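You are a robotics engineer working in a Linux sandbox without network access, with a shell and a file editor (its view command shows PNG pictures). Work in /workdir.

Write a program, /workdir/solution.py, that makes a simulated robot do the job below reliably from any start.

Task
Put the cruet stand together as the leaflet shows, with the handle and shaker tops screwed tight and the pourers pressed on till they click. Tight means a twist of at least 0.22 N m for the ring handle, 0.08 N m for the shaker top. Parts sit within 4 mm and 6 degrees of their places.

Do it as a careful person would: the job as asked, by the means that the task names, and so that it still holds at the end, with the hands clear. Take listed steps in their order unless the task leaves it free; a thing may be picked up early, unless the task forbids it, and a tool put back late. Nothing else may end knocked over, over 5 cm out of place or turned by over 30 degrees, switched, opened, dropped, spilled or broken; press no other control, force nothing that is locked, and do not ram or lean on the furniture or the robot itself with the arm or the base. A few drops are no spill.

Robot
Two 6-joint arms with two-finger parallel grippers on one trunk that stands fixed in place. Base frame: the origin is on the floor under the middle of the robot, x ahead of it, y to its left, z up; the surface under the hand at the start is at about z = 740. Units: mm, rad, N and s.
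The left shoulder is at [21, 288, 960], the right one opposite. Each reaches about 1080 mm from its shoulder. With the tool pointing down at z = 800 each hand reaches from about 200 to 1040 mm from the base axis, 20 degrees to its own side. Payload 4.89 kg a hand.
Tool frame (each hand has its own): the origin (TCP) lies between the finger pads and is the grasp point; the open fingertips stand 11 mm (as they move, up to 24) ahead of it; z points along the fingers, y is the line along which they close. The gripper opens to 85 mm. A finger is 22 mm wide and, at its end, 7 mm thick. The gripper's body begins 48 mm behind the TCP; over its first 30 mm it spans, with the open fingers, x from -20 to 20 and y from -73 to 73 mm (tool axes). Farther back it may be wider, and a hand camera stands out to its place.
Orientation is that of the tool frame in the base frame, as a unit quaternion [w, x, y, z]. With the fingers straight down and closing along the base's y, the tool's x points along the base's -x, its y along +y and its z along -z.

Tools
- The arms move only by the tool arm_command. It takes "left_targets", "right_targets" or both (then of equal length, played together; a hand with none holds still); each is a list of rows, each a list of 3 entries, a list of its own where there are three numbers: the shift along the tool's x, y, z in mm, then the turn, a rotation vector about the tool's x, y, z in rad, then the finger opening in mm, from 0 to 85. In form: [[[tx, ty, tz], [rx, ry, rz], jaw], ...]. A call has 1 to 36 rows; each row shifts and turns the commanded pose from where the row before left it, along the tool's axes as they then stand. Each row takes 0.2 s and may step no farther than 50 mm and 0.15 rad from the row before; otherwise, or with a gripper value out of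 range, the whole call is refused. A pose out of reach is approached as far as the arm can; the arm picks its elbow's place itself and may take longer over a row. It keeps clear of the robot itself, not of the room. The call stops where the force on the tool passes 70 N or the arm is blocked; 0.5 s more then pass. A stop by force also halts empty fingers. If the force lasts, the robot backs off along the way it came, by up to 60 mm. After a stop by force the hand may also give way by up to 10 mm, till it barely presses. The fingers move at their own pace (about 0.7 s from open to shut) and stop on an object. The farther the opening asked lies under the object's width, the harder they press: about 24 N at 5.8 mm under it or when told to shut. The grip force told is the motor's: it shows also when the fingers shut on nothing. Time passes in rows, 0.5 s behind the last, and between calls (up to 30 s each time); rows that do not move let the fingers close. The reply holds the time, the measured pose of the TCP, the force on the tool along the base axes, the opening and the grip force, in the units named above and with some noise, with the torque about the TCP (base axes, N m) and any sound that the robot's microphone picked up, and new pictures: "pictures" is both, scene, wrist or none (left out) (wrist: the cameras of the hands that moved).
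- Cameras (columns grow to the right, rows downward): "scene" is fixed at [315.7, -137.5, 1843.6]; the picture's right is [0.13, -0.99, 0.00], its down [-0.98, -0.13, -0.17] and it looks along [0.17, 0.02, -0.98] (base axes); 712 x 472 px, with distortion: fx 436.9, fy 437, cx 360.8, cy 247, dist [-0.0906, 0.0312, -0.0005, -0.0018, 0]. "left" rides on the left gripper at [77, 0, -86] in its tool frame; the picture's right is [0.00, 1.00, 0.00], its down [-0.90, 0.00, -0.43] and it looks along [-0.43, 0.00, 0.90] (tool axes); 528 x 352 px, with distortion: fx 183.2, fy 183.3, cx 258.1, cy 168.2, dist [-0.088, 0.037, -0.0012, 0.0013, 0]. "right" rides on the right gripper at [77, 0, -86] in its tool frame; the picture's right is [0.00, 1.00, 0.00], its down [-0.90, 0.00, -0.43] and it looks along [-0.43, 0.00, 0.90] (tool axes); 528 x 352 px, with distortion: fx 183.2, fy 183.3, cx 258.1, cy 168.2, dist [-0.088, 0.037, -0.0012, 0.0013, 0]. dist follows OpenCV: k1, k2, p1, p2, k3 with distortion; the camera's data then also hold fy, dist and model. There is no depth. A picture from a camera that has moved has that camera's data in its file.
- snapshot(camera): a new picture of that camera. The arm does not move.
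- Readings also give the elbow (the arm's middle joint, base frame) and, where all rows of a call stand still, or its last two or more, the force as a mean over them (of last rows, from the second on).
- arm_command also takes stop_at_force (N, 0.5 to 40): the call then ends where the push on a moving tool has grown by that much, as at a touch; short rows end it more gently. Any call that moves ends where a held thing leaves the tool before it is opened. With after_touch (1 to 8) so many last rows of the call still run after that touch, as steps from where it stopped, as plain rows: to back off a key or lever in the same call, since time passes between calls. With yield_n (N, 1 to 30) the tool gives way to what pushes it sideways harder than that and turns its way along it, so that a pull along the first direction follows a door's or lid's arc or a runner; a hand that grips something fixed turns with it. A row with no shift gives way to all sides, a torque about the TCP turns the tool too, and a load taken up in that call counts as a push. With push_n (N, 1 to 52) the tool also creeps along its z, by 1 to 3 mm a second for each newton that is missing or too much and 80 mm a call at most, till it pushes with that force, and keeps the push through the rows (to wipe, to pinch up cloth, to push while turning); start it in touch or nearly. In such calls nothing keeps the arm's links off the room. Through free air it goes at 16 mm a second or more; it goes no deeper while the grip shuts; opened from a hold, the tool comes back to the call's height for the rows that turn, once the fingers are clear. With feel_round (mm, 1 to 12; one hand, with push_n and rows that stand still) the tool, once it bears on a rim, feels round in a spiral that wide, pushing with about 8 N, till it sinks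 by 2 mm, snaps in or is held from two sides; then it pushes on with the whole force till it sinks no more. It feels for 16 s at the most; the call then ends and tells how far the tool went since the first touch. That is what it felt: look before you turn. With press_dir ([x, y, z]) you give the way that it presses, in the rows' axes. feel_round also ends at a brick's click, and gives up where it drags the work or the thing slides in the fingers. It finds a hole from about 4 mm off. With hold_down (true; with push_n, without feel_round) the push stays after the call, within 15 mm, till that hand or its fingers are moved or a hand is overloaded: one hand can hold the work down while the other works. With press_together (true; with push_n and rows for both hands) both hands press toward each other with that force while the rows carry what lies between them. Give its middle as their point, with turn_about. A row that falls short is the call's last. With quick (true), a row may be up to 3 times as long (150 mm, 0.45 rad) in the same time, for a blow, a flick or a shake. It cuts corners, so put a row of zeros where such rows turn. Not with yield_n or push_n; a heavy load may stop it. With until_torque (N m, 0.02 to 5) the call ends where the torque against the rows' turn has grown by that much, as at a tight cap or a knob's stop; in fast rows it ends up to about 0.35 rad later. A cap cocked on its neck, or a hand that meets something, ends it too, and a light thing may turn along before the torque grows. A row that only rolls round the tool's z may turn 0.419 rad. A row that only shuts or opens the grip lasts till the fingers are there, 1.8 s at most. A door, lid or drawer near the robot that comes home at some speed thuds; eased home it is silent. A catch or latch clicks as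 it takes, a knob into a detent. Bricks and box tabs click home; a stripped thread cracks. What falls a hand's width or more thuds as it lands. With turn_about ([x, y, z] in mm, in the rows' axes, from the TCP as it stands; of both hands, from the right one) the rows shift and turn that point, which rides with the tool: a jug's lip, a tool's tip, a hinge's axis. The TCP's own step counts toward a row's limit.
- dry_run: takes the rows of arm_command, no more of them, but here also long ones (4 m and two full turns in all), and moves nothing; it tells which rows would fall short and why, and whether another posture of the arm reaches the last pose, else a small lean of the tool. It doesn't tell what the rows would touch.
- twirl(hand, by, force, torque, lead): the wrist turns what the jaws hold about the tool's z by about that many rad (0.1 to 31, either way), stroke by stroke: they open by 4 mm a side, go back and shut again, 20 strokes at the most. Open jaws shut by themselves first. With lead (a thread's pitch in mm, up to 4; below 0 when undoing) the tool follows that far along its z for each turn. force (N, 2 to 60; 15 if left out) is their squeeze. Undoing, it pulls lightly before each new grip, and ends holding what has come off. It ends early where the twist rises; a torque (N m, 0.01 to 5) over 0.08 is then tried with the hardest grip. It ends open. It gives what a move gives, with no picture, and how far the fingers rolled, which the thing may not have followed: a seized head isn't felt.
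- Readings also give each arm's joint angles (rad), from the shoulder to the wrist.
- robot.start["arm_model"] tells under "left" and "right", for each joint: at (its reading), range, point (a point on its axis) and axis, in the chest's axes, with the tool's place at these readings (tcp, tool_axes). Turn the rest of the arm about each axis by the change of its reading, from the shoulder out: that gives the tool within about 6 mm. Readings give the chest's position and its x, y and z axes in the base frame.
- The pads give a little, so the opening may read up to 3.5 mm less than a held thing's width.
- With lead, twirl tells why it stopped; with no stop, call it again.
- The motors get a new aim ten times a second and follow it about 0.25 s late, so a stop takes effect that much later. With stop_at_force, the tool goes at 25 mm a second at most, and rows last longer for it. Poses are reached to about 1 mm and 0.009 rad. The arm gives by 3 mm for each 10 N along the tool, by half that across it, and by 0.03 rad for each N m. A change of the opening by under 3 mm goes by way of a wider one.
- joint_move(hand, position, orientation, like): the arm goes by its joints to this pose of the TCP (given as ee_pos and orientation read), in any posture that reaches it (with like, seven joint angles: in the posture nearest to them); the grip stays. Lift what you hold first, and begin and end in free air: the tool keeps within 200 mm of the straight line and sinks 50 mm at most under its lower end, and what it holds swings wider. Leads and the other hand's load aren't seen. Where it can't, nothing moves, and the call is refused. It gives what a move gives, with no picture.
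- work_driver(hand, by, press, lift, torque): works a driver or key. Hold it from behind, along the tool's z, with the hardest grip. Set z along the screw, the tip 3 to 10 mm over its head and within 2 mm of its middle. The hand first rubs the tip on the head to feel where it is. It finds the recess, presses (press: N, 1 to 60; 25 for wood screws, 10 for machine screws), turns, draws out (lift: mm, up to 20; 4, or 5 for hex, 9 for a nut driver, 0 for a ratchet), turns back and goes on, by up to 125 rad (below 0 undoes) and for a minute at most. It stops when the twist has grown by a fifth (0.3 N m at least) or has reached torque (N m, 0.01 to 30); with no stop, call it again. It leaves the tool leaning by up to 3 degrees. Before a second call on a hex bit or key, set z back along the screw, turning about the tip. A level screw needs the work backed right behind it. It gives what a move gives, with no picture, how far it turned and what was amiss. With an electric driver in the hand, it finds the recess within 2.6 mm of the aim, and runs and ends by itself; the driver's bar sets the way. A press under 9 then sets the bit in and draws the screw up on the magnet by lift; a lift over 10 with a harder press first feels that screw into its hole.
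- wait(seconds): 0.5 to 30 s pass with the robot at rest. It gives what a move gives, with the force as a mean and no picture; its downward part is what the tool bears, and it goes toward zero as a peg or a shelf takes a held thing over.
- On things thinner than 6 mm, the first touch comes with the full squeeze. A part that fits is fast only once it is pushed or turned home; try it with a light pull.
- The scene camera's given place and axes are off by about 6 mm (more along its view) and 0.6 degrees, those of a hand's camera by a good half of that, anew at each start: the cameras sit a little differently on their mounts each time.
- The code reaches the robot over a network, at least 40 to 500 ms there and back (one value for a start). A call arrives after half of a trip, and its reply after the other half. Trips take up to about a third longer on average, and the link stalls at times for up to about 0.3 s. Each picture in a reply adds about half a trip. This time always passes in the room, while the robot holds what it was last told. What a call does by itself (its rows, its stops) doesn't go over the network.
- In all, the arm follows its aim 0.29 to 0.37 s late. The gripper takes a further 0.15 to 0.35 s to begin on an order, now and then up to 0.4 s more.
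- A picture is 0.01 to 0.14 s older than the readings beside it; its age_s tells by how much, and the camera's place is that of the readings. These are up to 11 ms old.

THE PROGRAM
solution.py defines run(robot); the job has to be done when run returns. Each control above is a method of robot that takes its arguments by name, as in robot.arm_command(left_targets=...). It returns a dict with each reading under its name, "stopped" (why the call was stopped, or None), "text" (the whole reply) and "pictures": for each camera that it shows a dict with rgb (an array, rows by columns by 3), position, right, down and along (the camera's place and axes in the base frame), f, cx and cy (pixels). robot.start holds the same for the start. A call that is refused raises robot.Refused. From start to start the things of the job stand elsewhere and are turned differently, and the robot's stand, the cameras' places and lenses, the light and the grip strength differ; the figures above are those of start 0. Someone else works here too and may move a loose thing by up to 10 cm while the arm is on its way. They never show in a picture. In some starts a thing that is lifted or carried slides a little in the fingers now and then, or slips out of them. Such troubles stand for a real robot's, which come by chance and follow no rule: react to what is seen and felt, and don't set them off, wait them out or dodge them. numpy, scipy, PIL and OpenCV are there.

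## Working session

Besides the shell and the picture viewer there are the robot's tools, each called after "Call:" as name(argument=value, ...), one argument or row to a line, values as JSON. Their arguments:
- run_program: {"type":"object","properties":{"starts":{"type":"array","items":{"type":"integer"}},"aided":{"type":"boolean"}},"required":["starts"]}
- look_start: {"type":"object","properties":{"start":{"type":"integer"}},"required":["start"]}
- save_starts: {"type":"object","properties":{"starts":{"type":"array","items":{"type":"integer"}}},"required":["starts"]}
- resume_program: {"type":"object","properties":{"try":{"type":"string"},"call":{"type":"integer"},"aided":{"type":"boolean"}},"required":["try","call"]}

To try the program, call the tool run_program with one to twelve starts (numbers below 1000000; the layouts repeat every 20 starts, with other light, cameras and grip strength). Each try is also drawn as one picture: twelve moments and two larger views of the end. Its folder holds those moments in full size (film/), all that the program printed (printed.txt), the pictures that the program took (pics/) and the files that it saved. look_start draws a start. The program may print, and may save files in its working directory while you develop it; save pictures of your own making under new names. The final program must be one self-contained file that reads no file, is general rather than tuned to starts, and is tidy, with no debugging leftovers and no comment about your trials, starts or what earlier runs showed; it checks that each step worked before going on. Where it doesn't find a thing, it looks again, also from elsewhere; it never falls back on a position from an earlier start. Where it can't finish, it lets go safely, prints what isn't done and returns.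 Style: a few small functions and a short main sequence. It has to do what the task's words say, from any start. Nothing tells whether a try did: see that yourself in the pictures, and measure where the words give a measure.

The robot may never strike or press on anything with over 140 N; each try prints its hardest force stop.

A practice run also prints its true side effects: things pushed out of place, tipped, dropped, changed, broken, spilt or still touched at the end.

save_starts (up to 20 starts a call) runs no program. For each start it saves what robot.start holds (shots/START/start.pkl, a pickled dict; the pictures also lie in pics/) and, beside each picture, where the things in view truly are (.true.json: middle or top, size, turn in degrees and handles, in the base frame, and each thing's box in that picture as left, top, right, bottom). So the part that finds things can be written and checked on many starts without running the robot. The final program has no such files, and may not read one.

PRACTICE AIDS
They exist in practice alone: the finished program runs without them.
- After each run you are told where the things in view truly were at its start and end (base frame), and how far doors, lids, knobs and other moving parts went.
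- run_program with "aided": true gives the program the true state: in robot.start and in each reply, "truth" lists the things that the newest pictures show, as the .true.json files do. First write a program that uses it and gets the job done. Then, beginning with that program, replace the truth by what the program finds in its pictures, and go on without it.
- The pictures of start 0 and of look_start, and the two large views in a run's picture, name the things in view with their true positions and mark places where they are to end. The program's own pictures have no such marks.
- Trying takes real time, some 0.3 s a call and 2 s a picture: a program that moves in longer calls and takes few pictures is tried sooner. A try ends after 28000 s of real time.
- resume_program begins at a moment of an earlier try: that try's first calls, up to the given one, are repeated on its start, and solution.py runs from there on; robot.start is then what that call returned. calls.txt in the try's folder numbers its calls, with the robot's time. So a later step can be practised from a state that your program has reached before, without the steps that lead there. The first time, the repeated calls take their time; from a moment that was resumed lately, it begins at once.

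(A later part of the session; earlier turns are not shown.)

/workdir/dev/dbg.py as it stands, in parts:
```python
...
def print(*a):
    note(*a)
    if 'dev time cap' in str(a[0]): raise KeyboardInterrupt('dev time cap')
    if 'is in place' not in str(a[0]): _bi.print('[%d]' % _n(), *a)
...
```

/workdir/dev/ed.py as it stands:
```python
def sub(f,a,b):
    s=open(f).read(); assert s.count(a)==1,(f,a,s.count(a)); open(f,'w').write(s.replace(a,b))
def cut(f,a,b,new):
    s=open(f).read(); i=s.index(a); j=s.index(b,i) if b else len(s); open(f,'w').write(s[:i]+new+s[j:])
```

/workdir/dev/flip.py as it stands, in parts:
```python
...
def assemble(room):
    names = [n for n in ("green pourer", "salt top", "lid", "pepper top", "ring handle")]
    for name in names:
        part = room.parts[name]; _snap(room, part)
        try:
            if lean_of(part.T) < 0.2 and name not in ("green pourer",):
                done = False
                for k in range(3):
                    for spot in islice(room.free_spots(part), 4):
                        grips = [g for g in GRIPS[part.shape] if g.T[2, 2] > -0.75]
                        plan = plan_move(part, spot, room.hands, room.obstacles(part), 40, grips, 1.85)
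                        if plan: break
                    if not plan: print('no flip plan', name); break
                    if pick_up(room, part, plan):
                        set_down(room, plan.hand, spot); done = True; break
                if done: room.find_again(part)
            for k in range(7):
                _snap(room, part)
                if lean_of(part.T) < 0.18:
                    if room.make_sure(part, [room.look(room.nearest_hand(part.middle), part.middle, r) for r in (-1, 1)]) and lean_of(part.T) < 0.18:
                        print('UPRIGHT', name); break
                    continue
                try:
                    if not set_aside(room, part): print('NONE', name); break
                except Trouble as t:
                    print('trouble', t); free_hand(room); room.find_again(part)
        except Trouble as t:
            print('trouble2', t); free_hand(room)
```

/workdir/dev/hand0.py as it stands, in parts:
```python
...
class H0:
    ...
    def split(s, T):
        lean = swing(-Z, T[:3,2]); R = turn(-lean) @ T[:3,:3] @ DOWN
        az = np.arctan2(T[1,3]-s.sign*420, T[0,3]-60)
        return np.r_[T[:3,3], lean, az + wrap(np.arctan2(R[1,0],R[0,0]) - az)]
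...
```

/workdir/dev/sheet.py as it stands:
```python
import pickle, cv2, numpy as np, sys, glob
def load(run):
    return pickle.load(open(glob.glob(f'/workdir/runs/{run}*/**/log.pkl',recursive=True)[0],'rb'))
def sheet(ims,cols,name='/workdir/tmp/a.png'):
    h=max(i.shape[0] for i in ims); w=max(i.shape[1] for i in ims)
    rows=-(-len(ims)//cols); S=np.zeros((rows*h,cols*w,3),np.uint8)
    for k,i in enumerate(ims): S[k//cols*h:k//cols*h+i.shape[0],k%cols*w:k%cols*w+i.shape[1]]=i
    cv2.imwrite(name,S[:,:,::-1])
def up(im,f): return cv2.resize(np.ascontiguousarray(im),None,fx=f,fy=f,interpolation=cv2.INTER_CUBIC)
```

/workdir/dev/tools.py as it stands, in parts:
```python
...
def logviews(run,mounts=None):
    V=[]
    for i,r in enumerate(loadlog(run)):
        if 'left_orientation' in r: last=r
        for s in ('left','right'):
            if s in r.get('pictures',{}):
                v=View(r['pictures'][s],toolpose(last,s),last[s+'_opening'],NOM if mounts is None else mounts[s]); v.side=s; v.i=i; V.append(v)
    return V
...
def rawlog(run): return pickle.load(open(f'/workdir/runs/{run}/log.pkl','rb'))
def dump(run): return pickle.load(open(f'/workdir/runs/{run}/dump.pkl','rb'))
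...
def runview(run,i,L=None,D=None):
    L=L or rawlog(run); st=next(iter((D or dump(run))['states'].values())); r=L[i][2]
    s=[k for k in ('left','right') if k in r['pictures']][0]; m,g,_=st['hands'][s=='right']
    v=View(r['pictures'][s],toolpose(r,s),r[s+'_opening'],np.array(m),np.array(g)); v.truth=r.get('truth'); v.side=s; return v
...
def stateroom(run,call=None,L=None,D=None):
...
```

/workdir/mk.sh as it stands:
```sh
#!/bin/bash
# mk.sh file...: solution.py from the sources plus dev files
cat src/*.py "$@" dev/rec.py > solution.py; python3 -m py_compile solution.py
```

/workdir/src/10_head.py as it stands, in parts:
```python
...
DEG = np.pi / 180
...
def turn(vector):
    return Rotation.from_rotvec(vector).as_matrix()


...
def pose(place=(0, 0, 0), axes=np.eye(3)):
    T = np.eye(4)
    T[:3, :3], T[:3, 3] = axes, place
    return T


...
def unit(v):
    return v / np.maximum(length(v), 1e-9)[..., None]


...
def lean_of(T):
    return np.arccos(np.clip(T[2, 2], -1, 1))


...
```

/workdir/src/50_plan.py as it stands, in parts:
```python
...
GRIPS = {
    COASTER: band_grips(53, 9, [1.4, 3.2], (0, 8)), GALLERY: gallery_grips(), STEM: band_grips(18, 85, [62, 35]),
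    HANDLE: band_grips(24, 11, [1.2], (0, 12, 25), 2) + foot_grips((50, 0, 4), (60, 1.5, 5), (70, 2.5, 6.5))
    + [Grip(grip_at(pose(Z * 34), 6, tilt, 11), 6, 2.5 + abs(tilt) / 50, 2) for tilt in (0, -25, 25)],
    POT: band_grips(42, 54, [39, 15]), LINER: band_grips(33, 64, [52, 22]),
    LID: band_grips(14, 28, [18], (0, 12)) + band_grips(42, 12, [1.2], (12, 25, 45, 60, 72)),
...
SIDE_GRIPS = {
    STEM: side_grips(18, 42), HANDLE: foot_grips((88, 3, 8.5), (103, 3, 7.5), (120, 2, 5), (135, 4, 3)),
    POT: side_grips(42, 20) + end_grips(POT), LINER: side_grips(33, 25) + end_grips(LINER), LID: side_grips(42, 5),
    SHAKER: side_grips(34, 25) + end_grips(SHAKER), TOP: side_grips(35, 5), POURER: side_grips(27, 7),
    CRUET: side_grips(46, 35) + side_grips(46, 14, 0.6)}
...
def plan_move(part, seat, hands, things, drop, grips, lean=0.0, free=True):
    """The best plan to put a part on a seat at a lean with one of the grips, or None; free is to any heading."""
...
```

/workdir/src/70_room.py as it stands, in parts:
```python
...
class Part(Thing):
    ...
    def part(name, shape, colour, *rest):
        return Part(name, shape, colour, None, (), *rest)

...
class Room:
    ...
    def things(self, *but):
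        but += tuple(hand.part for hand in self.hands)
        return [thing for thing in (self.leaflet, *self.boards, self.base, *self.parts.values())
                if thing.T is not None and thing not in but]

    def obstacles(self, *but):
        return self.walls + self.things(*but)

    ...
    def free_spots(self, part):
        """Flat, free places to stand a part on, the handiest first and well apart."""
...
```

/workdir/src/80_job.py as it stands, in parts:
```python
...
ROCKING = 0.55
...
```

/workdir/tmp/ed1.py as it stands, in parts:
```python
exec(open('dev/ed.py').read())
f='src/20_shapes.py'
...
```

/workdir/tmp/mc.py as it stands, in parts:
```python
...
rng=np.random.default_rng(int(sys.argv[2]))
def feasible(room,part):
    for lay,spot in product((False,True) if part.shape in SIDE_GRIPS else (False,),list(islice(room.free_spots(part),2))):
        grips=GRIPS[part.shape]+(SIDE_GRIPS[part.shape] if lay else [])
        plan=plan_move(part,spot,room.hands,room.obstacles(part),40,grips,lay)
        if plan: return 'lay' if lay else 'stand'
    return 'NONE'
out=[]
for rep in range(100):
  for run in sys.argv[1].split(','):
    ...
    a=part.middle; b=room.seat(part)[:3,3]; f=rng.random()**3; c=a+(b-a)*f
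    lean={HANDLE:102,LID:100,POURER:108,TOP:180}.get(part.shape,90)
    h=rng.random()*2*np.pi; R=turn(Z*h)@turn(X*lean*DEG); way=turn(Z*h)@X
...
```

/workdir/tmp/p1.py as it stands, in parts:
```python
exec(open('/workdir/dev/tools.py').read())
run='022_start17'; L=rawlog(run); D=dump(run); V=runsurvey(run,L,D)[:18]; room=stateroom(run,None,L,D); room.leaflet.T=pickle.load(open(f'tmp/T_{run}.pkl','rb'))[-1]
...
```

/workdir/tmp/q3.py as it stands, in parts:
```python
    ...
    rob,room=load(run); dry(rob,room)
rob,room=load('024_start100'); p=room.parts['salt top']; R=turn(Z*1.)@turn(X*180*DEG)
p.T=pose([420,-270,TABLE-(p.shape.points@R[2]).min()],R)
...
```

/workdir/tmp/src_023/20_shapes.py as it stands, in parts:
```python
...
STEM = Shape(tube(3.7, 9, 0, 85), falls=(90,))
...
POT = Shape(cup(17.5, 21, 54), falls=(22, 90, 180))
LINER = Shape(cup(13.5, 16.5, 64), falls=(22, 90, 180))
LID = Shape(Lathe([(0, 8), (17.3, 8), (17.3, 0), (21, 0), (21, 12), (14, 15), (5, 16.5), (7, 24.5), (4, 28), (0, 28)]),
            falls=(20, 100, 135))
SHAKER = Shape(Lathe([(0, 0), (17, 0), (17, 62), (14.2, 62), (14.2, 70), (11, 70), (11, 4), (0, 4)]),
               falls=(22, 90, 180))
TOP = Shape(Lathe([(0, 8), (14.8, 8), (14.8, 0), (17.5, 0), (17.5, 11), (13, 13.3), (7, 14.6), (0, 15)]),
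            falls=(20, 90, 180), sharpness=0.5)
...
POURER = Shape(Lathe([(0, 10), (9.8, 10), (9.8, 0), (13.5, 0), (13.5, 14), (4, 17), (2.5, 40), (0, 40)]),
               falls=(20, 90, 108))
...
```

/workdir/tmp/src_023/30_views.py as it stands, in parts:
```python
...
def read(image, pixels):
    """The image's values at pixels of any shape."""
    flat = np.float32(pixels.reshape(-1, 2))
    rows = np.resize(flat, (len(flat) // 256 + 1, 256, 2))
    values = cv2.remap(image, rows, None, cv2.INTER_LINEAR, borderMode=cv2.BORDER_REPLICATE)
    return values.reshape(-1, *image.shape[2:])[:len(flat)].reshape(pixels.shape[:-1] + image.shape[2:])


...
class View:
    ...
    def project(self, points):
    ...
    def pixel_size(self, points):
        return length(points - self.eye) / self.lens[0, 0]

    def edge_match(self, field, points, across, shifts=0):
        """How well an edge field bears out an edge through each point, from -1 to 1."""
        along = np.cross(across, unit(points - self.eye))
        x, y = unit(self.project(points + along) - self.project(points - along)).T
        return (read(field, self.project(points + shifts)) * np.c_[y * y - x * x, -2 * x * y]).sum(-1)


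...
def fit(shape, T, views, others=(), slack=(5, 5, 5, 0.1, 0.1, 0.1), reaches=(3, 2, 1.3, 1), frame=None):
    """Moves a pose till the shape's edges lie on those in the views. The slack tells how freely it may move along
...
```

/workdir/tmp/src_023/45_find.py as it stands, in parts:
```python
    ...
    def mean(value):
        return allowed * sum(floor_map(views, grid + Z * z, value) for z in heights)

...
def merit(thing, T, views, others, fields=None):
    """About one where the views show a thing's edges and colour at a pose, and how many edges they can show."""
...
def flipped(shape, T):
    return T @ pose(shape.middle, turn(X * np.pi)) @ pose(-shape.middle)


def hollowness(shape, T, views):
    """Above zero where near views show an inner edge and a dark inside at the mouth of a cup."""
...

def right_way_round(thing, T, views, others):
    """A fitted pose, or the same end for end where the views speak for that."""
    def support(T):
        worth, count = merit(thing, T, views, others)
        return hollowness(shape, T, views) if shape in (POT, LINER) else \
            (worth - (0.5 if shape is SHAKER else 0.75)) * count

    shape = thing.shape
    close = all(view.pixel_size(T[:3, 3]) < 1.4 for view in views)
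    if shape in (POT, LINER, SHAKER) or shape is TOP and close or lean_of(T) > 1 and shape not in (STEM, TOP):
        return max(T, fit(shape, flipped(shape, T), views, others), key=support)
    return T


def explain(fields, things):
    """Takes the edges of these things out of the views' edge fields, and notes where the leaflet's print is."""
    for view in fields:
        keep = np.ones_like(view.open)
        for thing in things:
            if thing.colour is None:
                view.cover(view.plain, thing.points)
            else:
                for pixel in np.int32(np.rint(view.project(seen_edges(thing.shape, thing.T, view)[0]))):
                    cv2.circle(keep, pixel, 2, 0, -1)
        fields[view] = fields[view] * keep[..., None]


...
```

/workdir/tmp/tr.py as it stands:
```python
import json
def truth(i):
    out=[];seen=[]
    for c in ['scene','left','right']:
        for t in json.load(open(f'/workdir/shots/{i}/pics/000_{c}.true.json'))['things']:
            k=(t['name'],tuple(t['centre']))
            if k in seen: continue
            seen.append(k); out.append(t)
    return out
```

View /workdir/tmp/a.png

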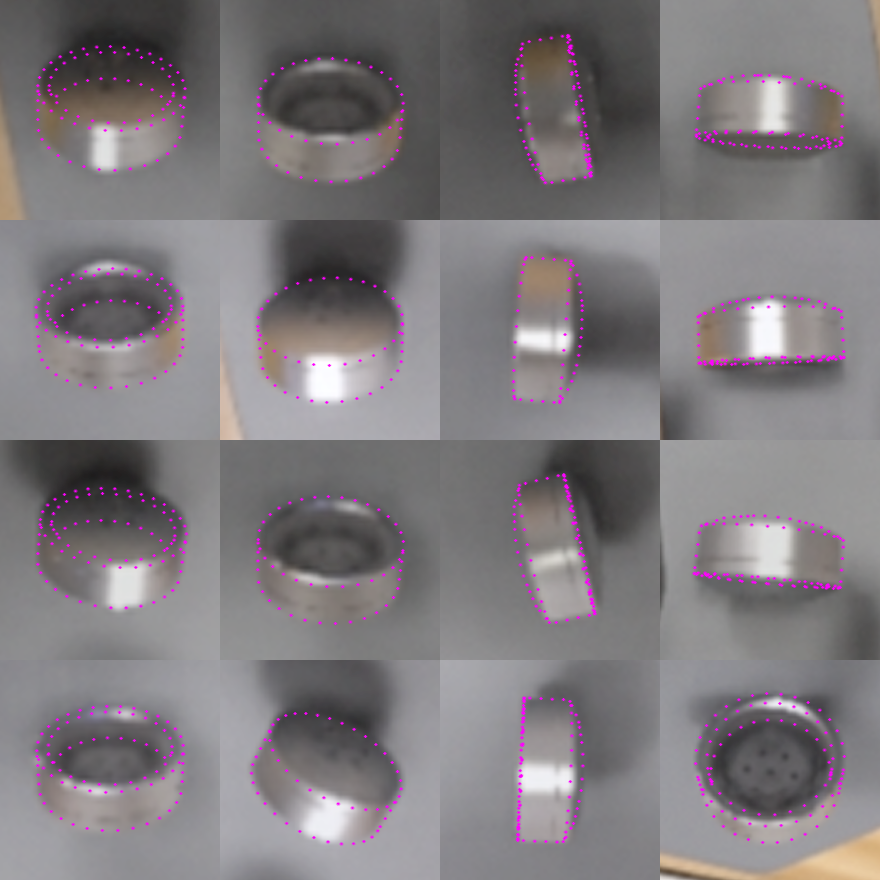

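```bash
cd /workdir; cat > tmp/q2.py <<'E'
exec(open('dev/tools.py').read())
import re
def hol(T,views):
    t = np.arange(36) * np.pi / 18
    mouth, ring = T[:3,3], np.c_[np.cos(t), np.sin(t), 0 * t] @ T[:3, :3].T; out=[]
    for view in views:
        facing = -unit(view.eye - mouth) @ T[:3, 2]
        if facing>.4:
            rim, inside = (np.median(read(view.tint, view.project(mouth + radius * ring))[:, 2]) for radius in (16.3, 7))
            out.append((round(facing,2),round(float(view.edge_match(view.field, mouth+14.8*ring, ring).mean()),2),round(float(rim-inside),2)))
    return [tuple(map(float,o)) for o in out]
for run in ('025_start214','025_start200','025_start205','025_start207'):
  L=rawlog(run); D=dump(run)
  for n,name,T in D['fits']:
    if name in('salt top','pepper top'):
        room=stateroom(run,n-1,L,D); p=room.parts[name]
        views=[runview(run,k,L,D) for k in range(n-(10 if 1<lean_of(p.T)<2.5 else 4),n+1) if L[k][2]['pictures']][-4:]
        o=room.things(p); A=fit(TOP,p.T,views,o,(4,4,3,.1,.1,.05)); res=[]
        F=lambda T,z:T@pose(Z*z,turn(X*np.pi))@pose(-Z*z)
        for B in (A,fit(TOP,F(A,7.5),views,o),fit(TOP,F(A,5.5),views,o)):
            w,c=merit(p,B,views,o); res.append('%.2f/%d=%.0f'%(w,c,(w-.75)*c))
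        print(run[-3:],n,'%.0f'%(lean_of(p.T)/DEG),*res,hol(A,views),hol(B,views))
E
python3 tmp/q2.py
```

```text
214 107 0 1.37/102=63 0.91/198=31 0.91/197=32 [] [(0.95, 0.19, 0.18), (0.95, 0.19, -0.61)]
214 130 0 1.20/157=71 1.12/294=109 1.12/294=109 [] [(0.96, 0.4, -0.08), (0.85, 0.63, 0.36), (0.97, 0.51, 0.07)]
214 136 169 1.05/182=55 1.15/84=33 1.16/83=34 [(0.92, 0.33, 0.3), (1.0, 0.41, -0.07)] []
214 161 90 0.89/264=38 0.87/338=39 0.86/339=39 [(0.56, 0.39, 0.22)] [(0.56, -0.08, -0.03)]
214 172 88 0.76/296=3 0.88/298=39 0.88/298=39 [(0.61, 0.1, 0.18)] [(0.52, 0.32, 0.3)]
214 183 87 0.87/259=32 0.91/337=55 0.91/337=55 [(0.57, 0.35, 0.22)] [(0.54, -0.1, -0.01)]
214 193 87 0.74/299=-2 0.90/301=44 0.90/301=44 [(0.63, 0.12, 0.28)] [(0.53, 0.33, 0.33)]
214 204 87 0.83/258=22 0.90/338=52 0.90/338=52 [(0.57, 0.31, 0.27)] [(0.55, -0.11, -0.03)]
214 210 87 0.81/344=19 0.73/265=-4 0.73/266=-4 [] []
214 260 0 1.05/107=32 0.69/189=-11 0.69/188=-11 [] [(0.91, 0.07, 0.23)]
214 283 0 1.15/156=62 1.10/296=104 1.10/296=102 [] [(0.98, 0.5, -0.09), (0.88, 0.58, 0.31), (0.89, 0.6, 0.04)]
214 290 176 1.23/194=93 1.32/83=47 1.33/83=48 [(0.93, 0.45, 0.07), (0.99, 0.52, -0.11)] []
214 315 90 0.79/258=9 0.87/335=39 0.87/335=39 [(0.58, 0.21, 0.18)] [(0.52, -0.08, 0.02)]
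214 326 87 0.87/296=35 0.92/340=59 0.91/341=53 [(0.58, 0.11, 0.18)] [(0.58, 0.26, 0.3), (0.88, 0.56, 0.23)]
214 336 91 0.80/257=12 0.71/329=-14 0.90/338=50 [(0.57, 0.22, 0.2)] [(0.49, -0.13, 0.02)]
214 347 85 0.85/296=29 0.95/340=68 0.94/340=66 [(0.57, 0.08, 0.19)] [(0.57, 0.28, 0.23), (0.87, 0.58, 0.19)]
214 358 91 0.77/257=5 0.91/338=54 0.91/338=54 [(0.57, 0.2, 0.23)] [(0.51, -0.09, -0.04)]
200 50 0 1.11/107=38 0.71/190=-8 0.70/190=-9 [] [(0.92, 0.09, -0.09), (0.44, 0.08, 0.0)]
200 73 0 1.41/157=104 1.34/297=174 1.33/297=172 [] [(0.94, 0.72, -0.06), (0.92, 0.6, 0.21), (0.92, 0.66, 0.26)]
200 78 174 1.32/182=104 1.31/83=46 1.41/84=55 [(0.91, 0.62, 0.09), (1.0, 0.61, -0.09)] []
200 101 90 1.02/259=70 0.88/331=42 0.88/331=42 [(0.53, 0.56, 0.43)] [(0.63, 0.15, 0.2)]
200 118 0 1.47/104=75 0.91/198=32 0.90/198=31 [] [(0.92, 0.16, 0.06), (0.91, 0.14, 0.11)]
200 179 0 0.99/108=26 0.74/190=-2 0.75/190=0 [] [(0.91, 0.35, -0.36), (0.41, 0.07, 0.0)]
200 202 0 1.51/156=119 1.37/296=182 1.37/296=183 [] [(0.97, 0.66, -0.08), (0.91, 0.61, 0.0), (0.89, 0.61, 0.07)]
200 208 178 1.29/191=103 1.36/105=64 1.36/105=64 [(0.91, 0.61, 0.1), (0.56, 0.6, 0.67)] []
200 230 90 0.99/259=62 0.87/334=40 0.87/330=40 [(0.52, 0.63, 0.6)] [(0.64, 0.09, -0.04)]
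200 247 0 1.53/104=81 1.01/199=53 1.00/198=50 [] [(0.91, 0.31, -0.06), (0.91, 0.32, -0.14)]
205 76 0 1.54/103=81 1.16/197=80 1.15/197=79 [] [(0.9, 0.26, -0.42), (0.93, 0.31, -0.88)]
205 98 0 1.51/157=119 1.37/297=183 1.37/297=183 [] [(0.97, 0.71, -0.09), (0.89, 0.62, 0.06), (0.9, 0.66, 0.18)]
205 103 179 1.32/191=109 1.48/105=77 1.48/105=77 [(0.9, 0.66, 0.3), (0.56, 0.47, 0.42)] []
205 124 90 0.93/259=46 0.79/328=14 0.79/328=14 [(0.55, 0.57, 0.39)] [(0.63, 0.19, 0.02)]
205 141 0 1.53/104=81 0.97/199=44 0.97/198=44 [] [(0.92, 0.21, 0.01), (0.9, 0.26, 0.06)]
205 196 0 1.13/108=42 0.79/189=7 0.78/190=5 [] [(0.9, 0.3, -0.28)]
205 219 0 1.10/158=55 1.03/296=82 1.03/296=82 [] [(0.95, 0.5, -0.05), (0.9, 0.47, -0.13), (0.9, 0.68, 0.27)]
205 224 179 1.03/190=54 0.93/108=20 0.93/108=20 [(0.91, 0.55, -0.27), (0.51, 0.5, 0.62)] []
205 246 90 0.98/255=59 0.78/333=11 0.79/333=12 [(0.55, 0.35, 0.42)] [(0.59, 0.06, 0.02), (0.91, 0.02, -0.07)]
205 263 0 1.18/104=44 0.66/198=-18 0.65/199=-19 [] [(0.9, 0.01, 0.01), (0.91, 0.08, -0.1)]
207 50 0 1.47/103=74 1.04/195=57 1.03/197=55 [] [(0.96, 0.42, -0.09), (0.92, 0.26, -0.52)]
207 74 0 1.32/158=90 1.29/297=160 1.29/297=160 [] [(0.92, 0.63, -0.38), (0.94, 0.59, 0.24), (0.87, 0.63, 0.0)]
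207 79 172 1.25/192=96 1.20/105=47 1.20/105=47 [(0.93, 0.59, 0.17), (0.62, 0.58, -0.01)] []
207 106 90 0.97/256=56 0.84/336=31 0.84/336=30 [(0.53, 0.53, 0.48)] [(0.55, 0.01, -0.02), (0.77, 0.06, -0.05)]
207 123 0 1.38/104=66 0.94/198=37 0.93/198=36 [] [(0.92, 0.26, 0.12), (0.91, 0.34, -0.05)]
207 181 0 1.55/106=85 1.14/189=73 1.14/189=73 [] [(0.93, 0.28, -0.18), (0.41, 0.21, -0.15)]
207 203 0 1.47/156=112 1.33/297=171 1.32/297=170 [] [(0.98, 0.54, -0.21), (0.91, 0.56, 0.18), (0.91, 0.58, 0.17)]
207 210 174 1.22/192=91 1.26/106=54 1.26/106=54 [(0.91, 0.58, 0.22), (0.61, 0.51, 0.43)] []
207 236 90 1.01/252=65 0.81/340=19 0.81/340=19 [(0.52, 0.51, 0.48)] [(0.58, 0.14, 0.05), (0.79, 0.05, -0.09)]
207 255 0 1.48/104=76 0.99/198=47 0.99/197=47 [] [(0.92, 0.28, 0.13), (0.9, 0.2, 0.1)]
```

```bash
cd /workdir; cat > tmp/e1.py <<'E'
exec(open('dev/ed.py').read())
cut('src/45_find.py','def right_way_round(','def explain(','''def right_way_round(thing, T, views, others):
    """A fitted pose, or the same end for end where the views speak for that."""
    def support(T):
        worth, count = merit(thing, T, views, others)
        if shape is TOP:
            return hollowness(TOP, flipped(TOP, T), views) if on_side else worth * (1 - 0.08 * T[2, 2])
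        if shape in (POT, LINER):
            return hollowness(shape, T, views)
        return (worth - (0.5 if shape is SHAKER else 0.75)) * count

    shape, on_side = thing.shape, abs(T[2, 2]) < 0.5
    close = all(view.pixel_size(T[:3, 3]) < 1.4 for view in views)
    if shape in (POT, LINER, SHAKER) or shape is TOP and close or lean_of(T) > 1 and shape not in (STEM, TOP):
        return max(T, fit(shape, flipped(shape, T), views, others), key=support)
    return T


''')
E
python3 tmp/e1.py; cat > tmp/q2.py <<'E'
exec(open('dev/tools.py').read())
for run in sys.argv[1].split(','):
  L=rawlog(run); D=dump(run); out=[]
  for n,name,T in D['fits']:
    if name in('salt top','pepper top'):
        room=stateroom(run,n-1,L,D); p=room.parts[name]
        views=[runview(run,k,L,D) for k in range(n-(10 if 1<lean_of(p.T)<2.5 else 4),n+1) if L[k][2]['pictures']][-4:]
        o=room.things(p); A=fit(TOP,p.T,views,o,(4,4,3,.1,.1,.05)); B=fit(TOP,flipped(TOP,A),views,o)
        if abs(A[2,2])<.5: out.append('%d:side %.2f'%(n,hollowness(TOP,flipped(TOP,A),views)-hollowness(TOP,flipped(TOP,B),views)))
        else: a,b=merit(p,A,views,o)[0],merit(p,B,views,o)[0]; out.append('%d:%.0f %.2f'%(n,lean_of(A)/DEG,b/a if A[2,2]>0 else a/b))
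  print(run,*out,sep='  ',flush=True)
E
tmp/par.sh tmp/q2.py 025_start214,025_start200,025_start205,025_start207,023_start1,023_start6,023_start8,023_start11,023_start16,023_start19,023_start3,023_start9,023_start10,023_start17 024_start113,024_start117,024_start103,024_start110,024_start115,024_start102,024_start100,024_start109,024_start104,024_start118,024_start101,024_start114
```

```text
025_start214  107:2 0.66  130:4 0.93  136:175 0.91  161:side 0.50  172:side -0.37  183:side 0.47  193:side -0.35  204:side 0.41  210:side 0.00  260:1 0.66  283:3 0.96  290:176 0.94  315:side 0.31  326:side -0.03  336:side 0.29  347:side -0.06  358:side 0.28
025_start200  50:1 0.63  73:2 0.95  78:180 1.01  101:side 0.51  118:2 0.62  179:1 0.75  202:1 0.90  208:178 0.95  230:side 0.73  247:1 0.66
025_start205  76:1 0.75  98:2 0.90  103:179 0.89  124:side 0.53  141:1 0.63  196:1 0.69  219:2 0.94  224:177 1.10  246:side 1.04  263:0 0.56
025_start207  50:3 0.71  74:5 0.98  79:176 1.05  106:side 1.10  123:2 0.68  181:1 0.73  203:1 0.90  210:177 0.98  236:side 1.05  255:2 0.66
023_start1  363:1 0.60  433:1 0.64
023_start6  331:2 0.65  421:1 0.65
023_start8  317:2 0.63  391:18 0.65  413:2 0.66
023_start11  333:2 0.65  411:1 0.61
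023_start16  355:3 0.67  425:19 0.59  443:3 0.61
023_start19  335:2 0.62  403:2 0.55
023_start3  422:2 0.63  492:1 0.70
023_start9  368:1 0.65  461:2 0.65
023_start10  426:1 0.65  497:2 0.66  516:2 0.60
023_start17  422:4 0.70  499:6 0.64
024_start113  456:2 0.69  543:1 0.71
024_start117  434:4 0.69  513:3 0.64
024_start103  594:1 0.63  663:1 0.67
024_start110  517:1 0.63  604:1 0.70  623:2 0.65
024_start115  373:1 0.57  444:2 0.67
024_start102  443:3 0.67  521:2 0.59
024_start100  364:1 0.65  444:1 0.71
024_start109  365:2 0.72  474:2 0.66
024_start104  344:4 0.67  420:1 0.67
024_start118  387:17 0.62  407:3 0.60  472:1 0.62
024_start101  416:2 0.68  484:1 0.66
024_start114  346:1 0.65  410:2 0.56
```

```bash
cd /workdir; cat > tmp/e1.py <<'E'
exec(open('dev/ed.py').read())
cut('tmp/mc.py','def feasible','out=[]','''def feasible(room,part):
    leans=[0.0]+([ROCKING]*(part.shape in (LID,TOP,POURER))+[lean_of(part.T) if 1.2<lean_of(part.T)<2.5 else np.pi/2] if part.shape in SIDE_GRIPS else [])
    for lean,spot in product(leans,list(islice(room.free_spots(part),2))):
        grips=GRIPS[part.shape]+(SIDE_GRIPS[part.shape] if lean else [])
        plan=plan_move(part,spot,room.hands,room.obstacles(part),40,grips,lean)
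        if plan: return 'lay' if lean>ROCKING else 'stand'
    return 'NONE'
''')
sub('tmp/mc.py','LID:100,POURER:108','LID:134,POURER:112')
E
python3 tmp/e1.py; cp -r src tmp/src_026; ./mk.sh dev/dbg.py; nohup timeout 3000 python3 tmp/mc.py 024_start113,024_start117,024_start103,024_start110,024_start115,024_start102,024_start100,024_start109,024_start104,024_start118,024_start101,023_start6,023_start8,023_start11,023_start16,023_start19 2 > tmp/mc2.txt 2>&1 &
sleep 20; cat /workdir/tmp/mc2.txt
```

```text
024_start113 689 red cruet [684. -15.] stand board 0.0
024_start103 798 red pourer [671.  92.] stand board 13.0
024_start110 312 pot [896. -68.] stand red cruet 0.0
024_start115 435 pepper top [ 694. -141.] lay green cruet 32.0
```

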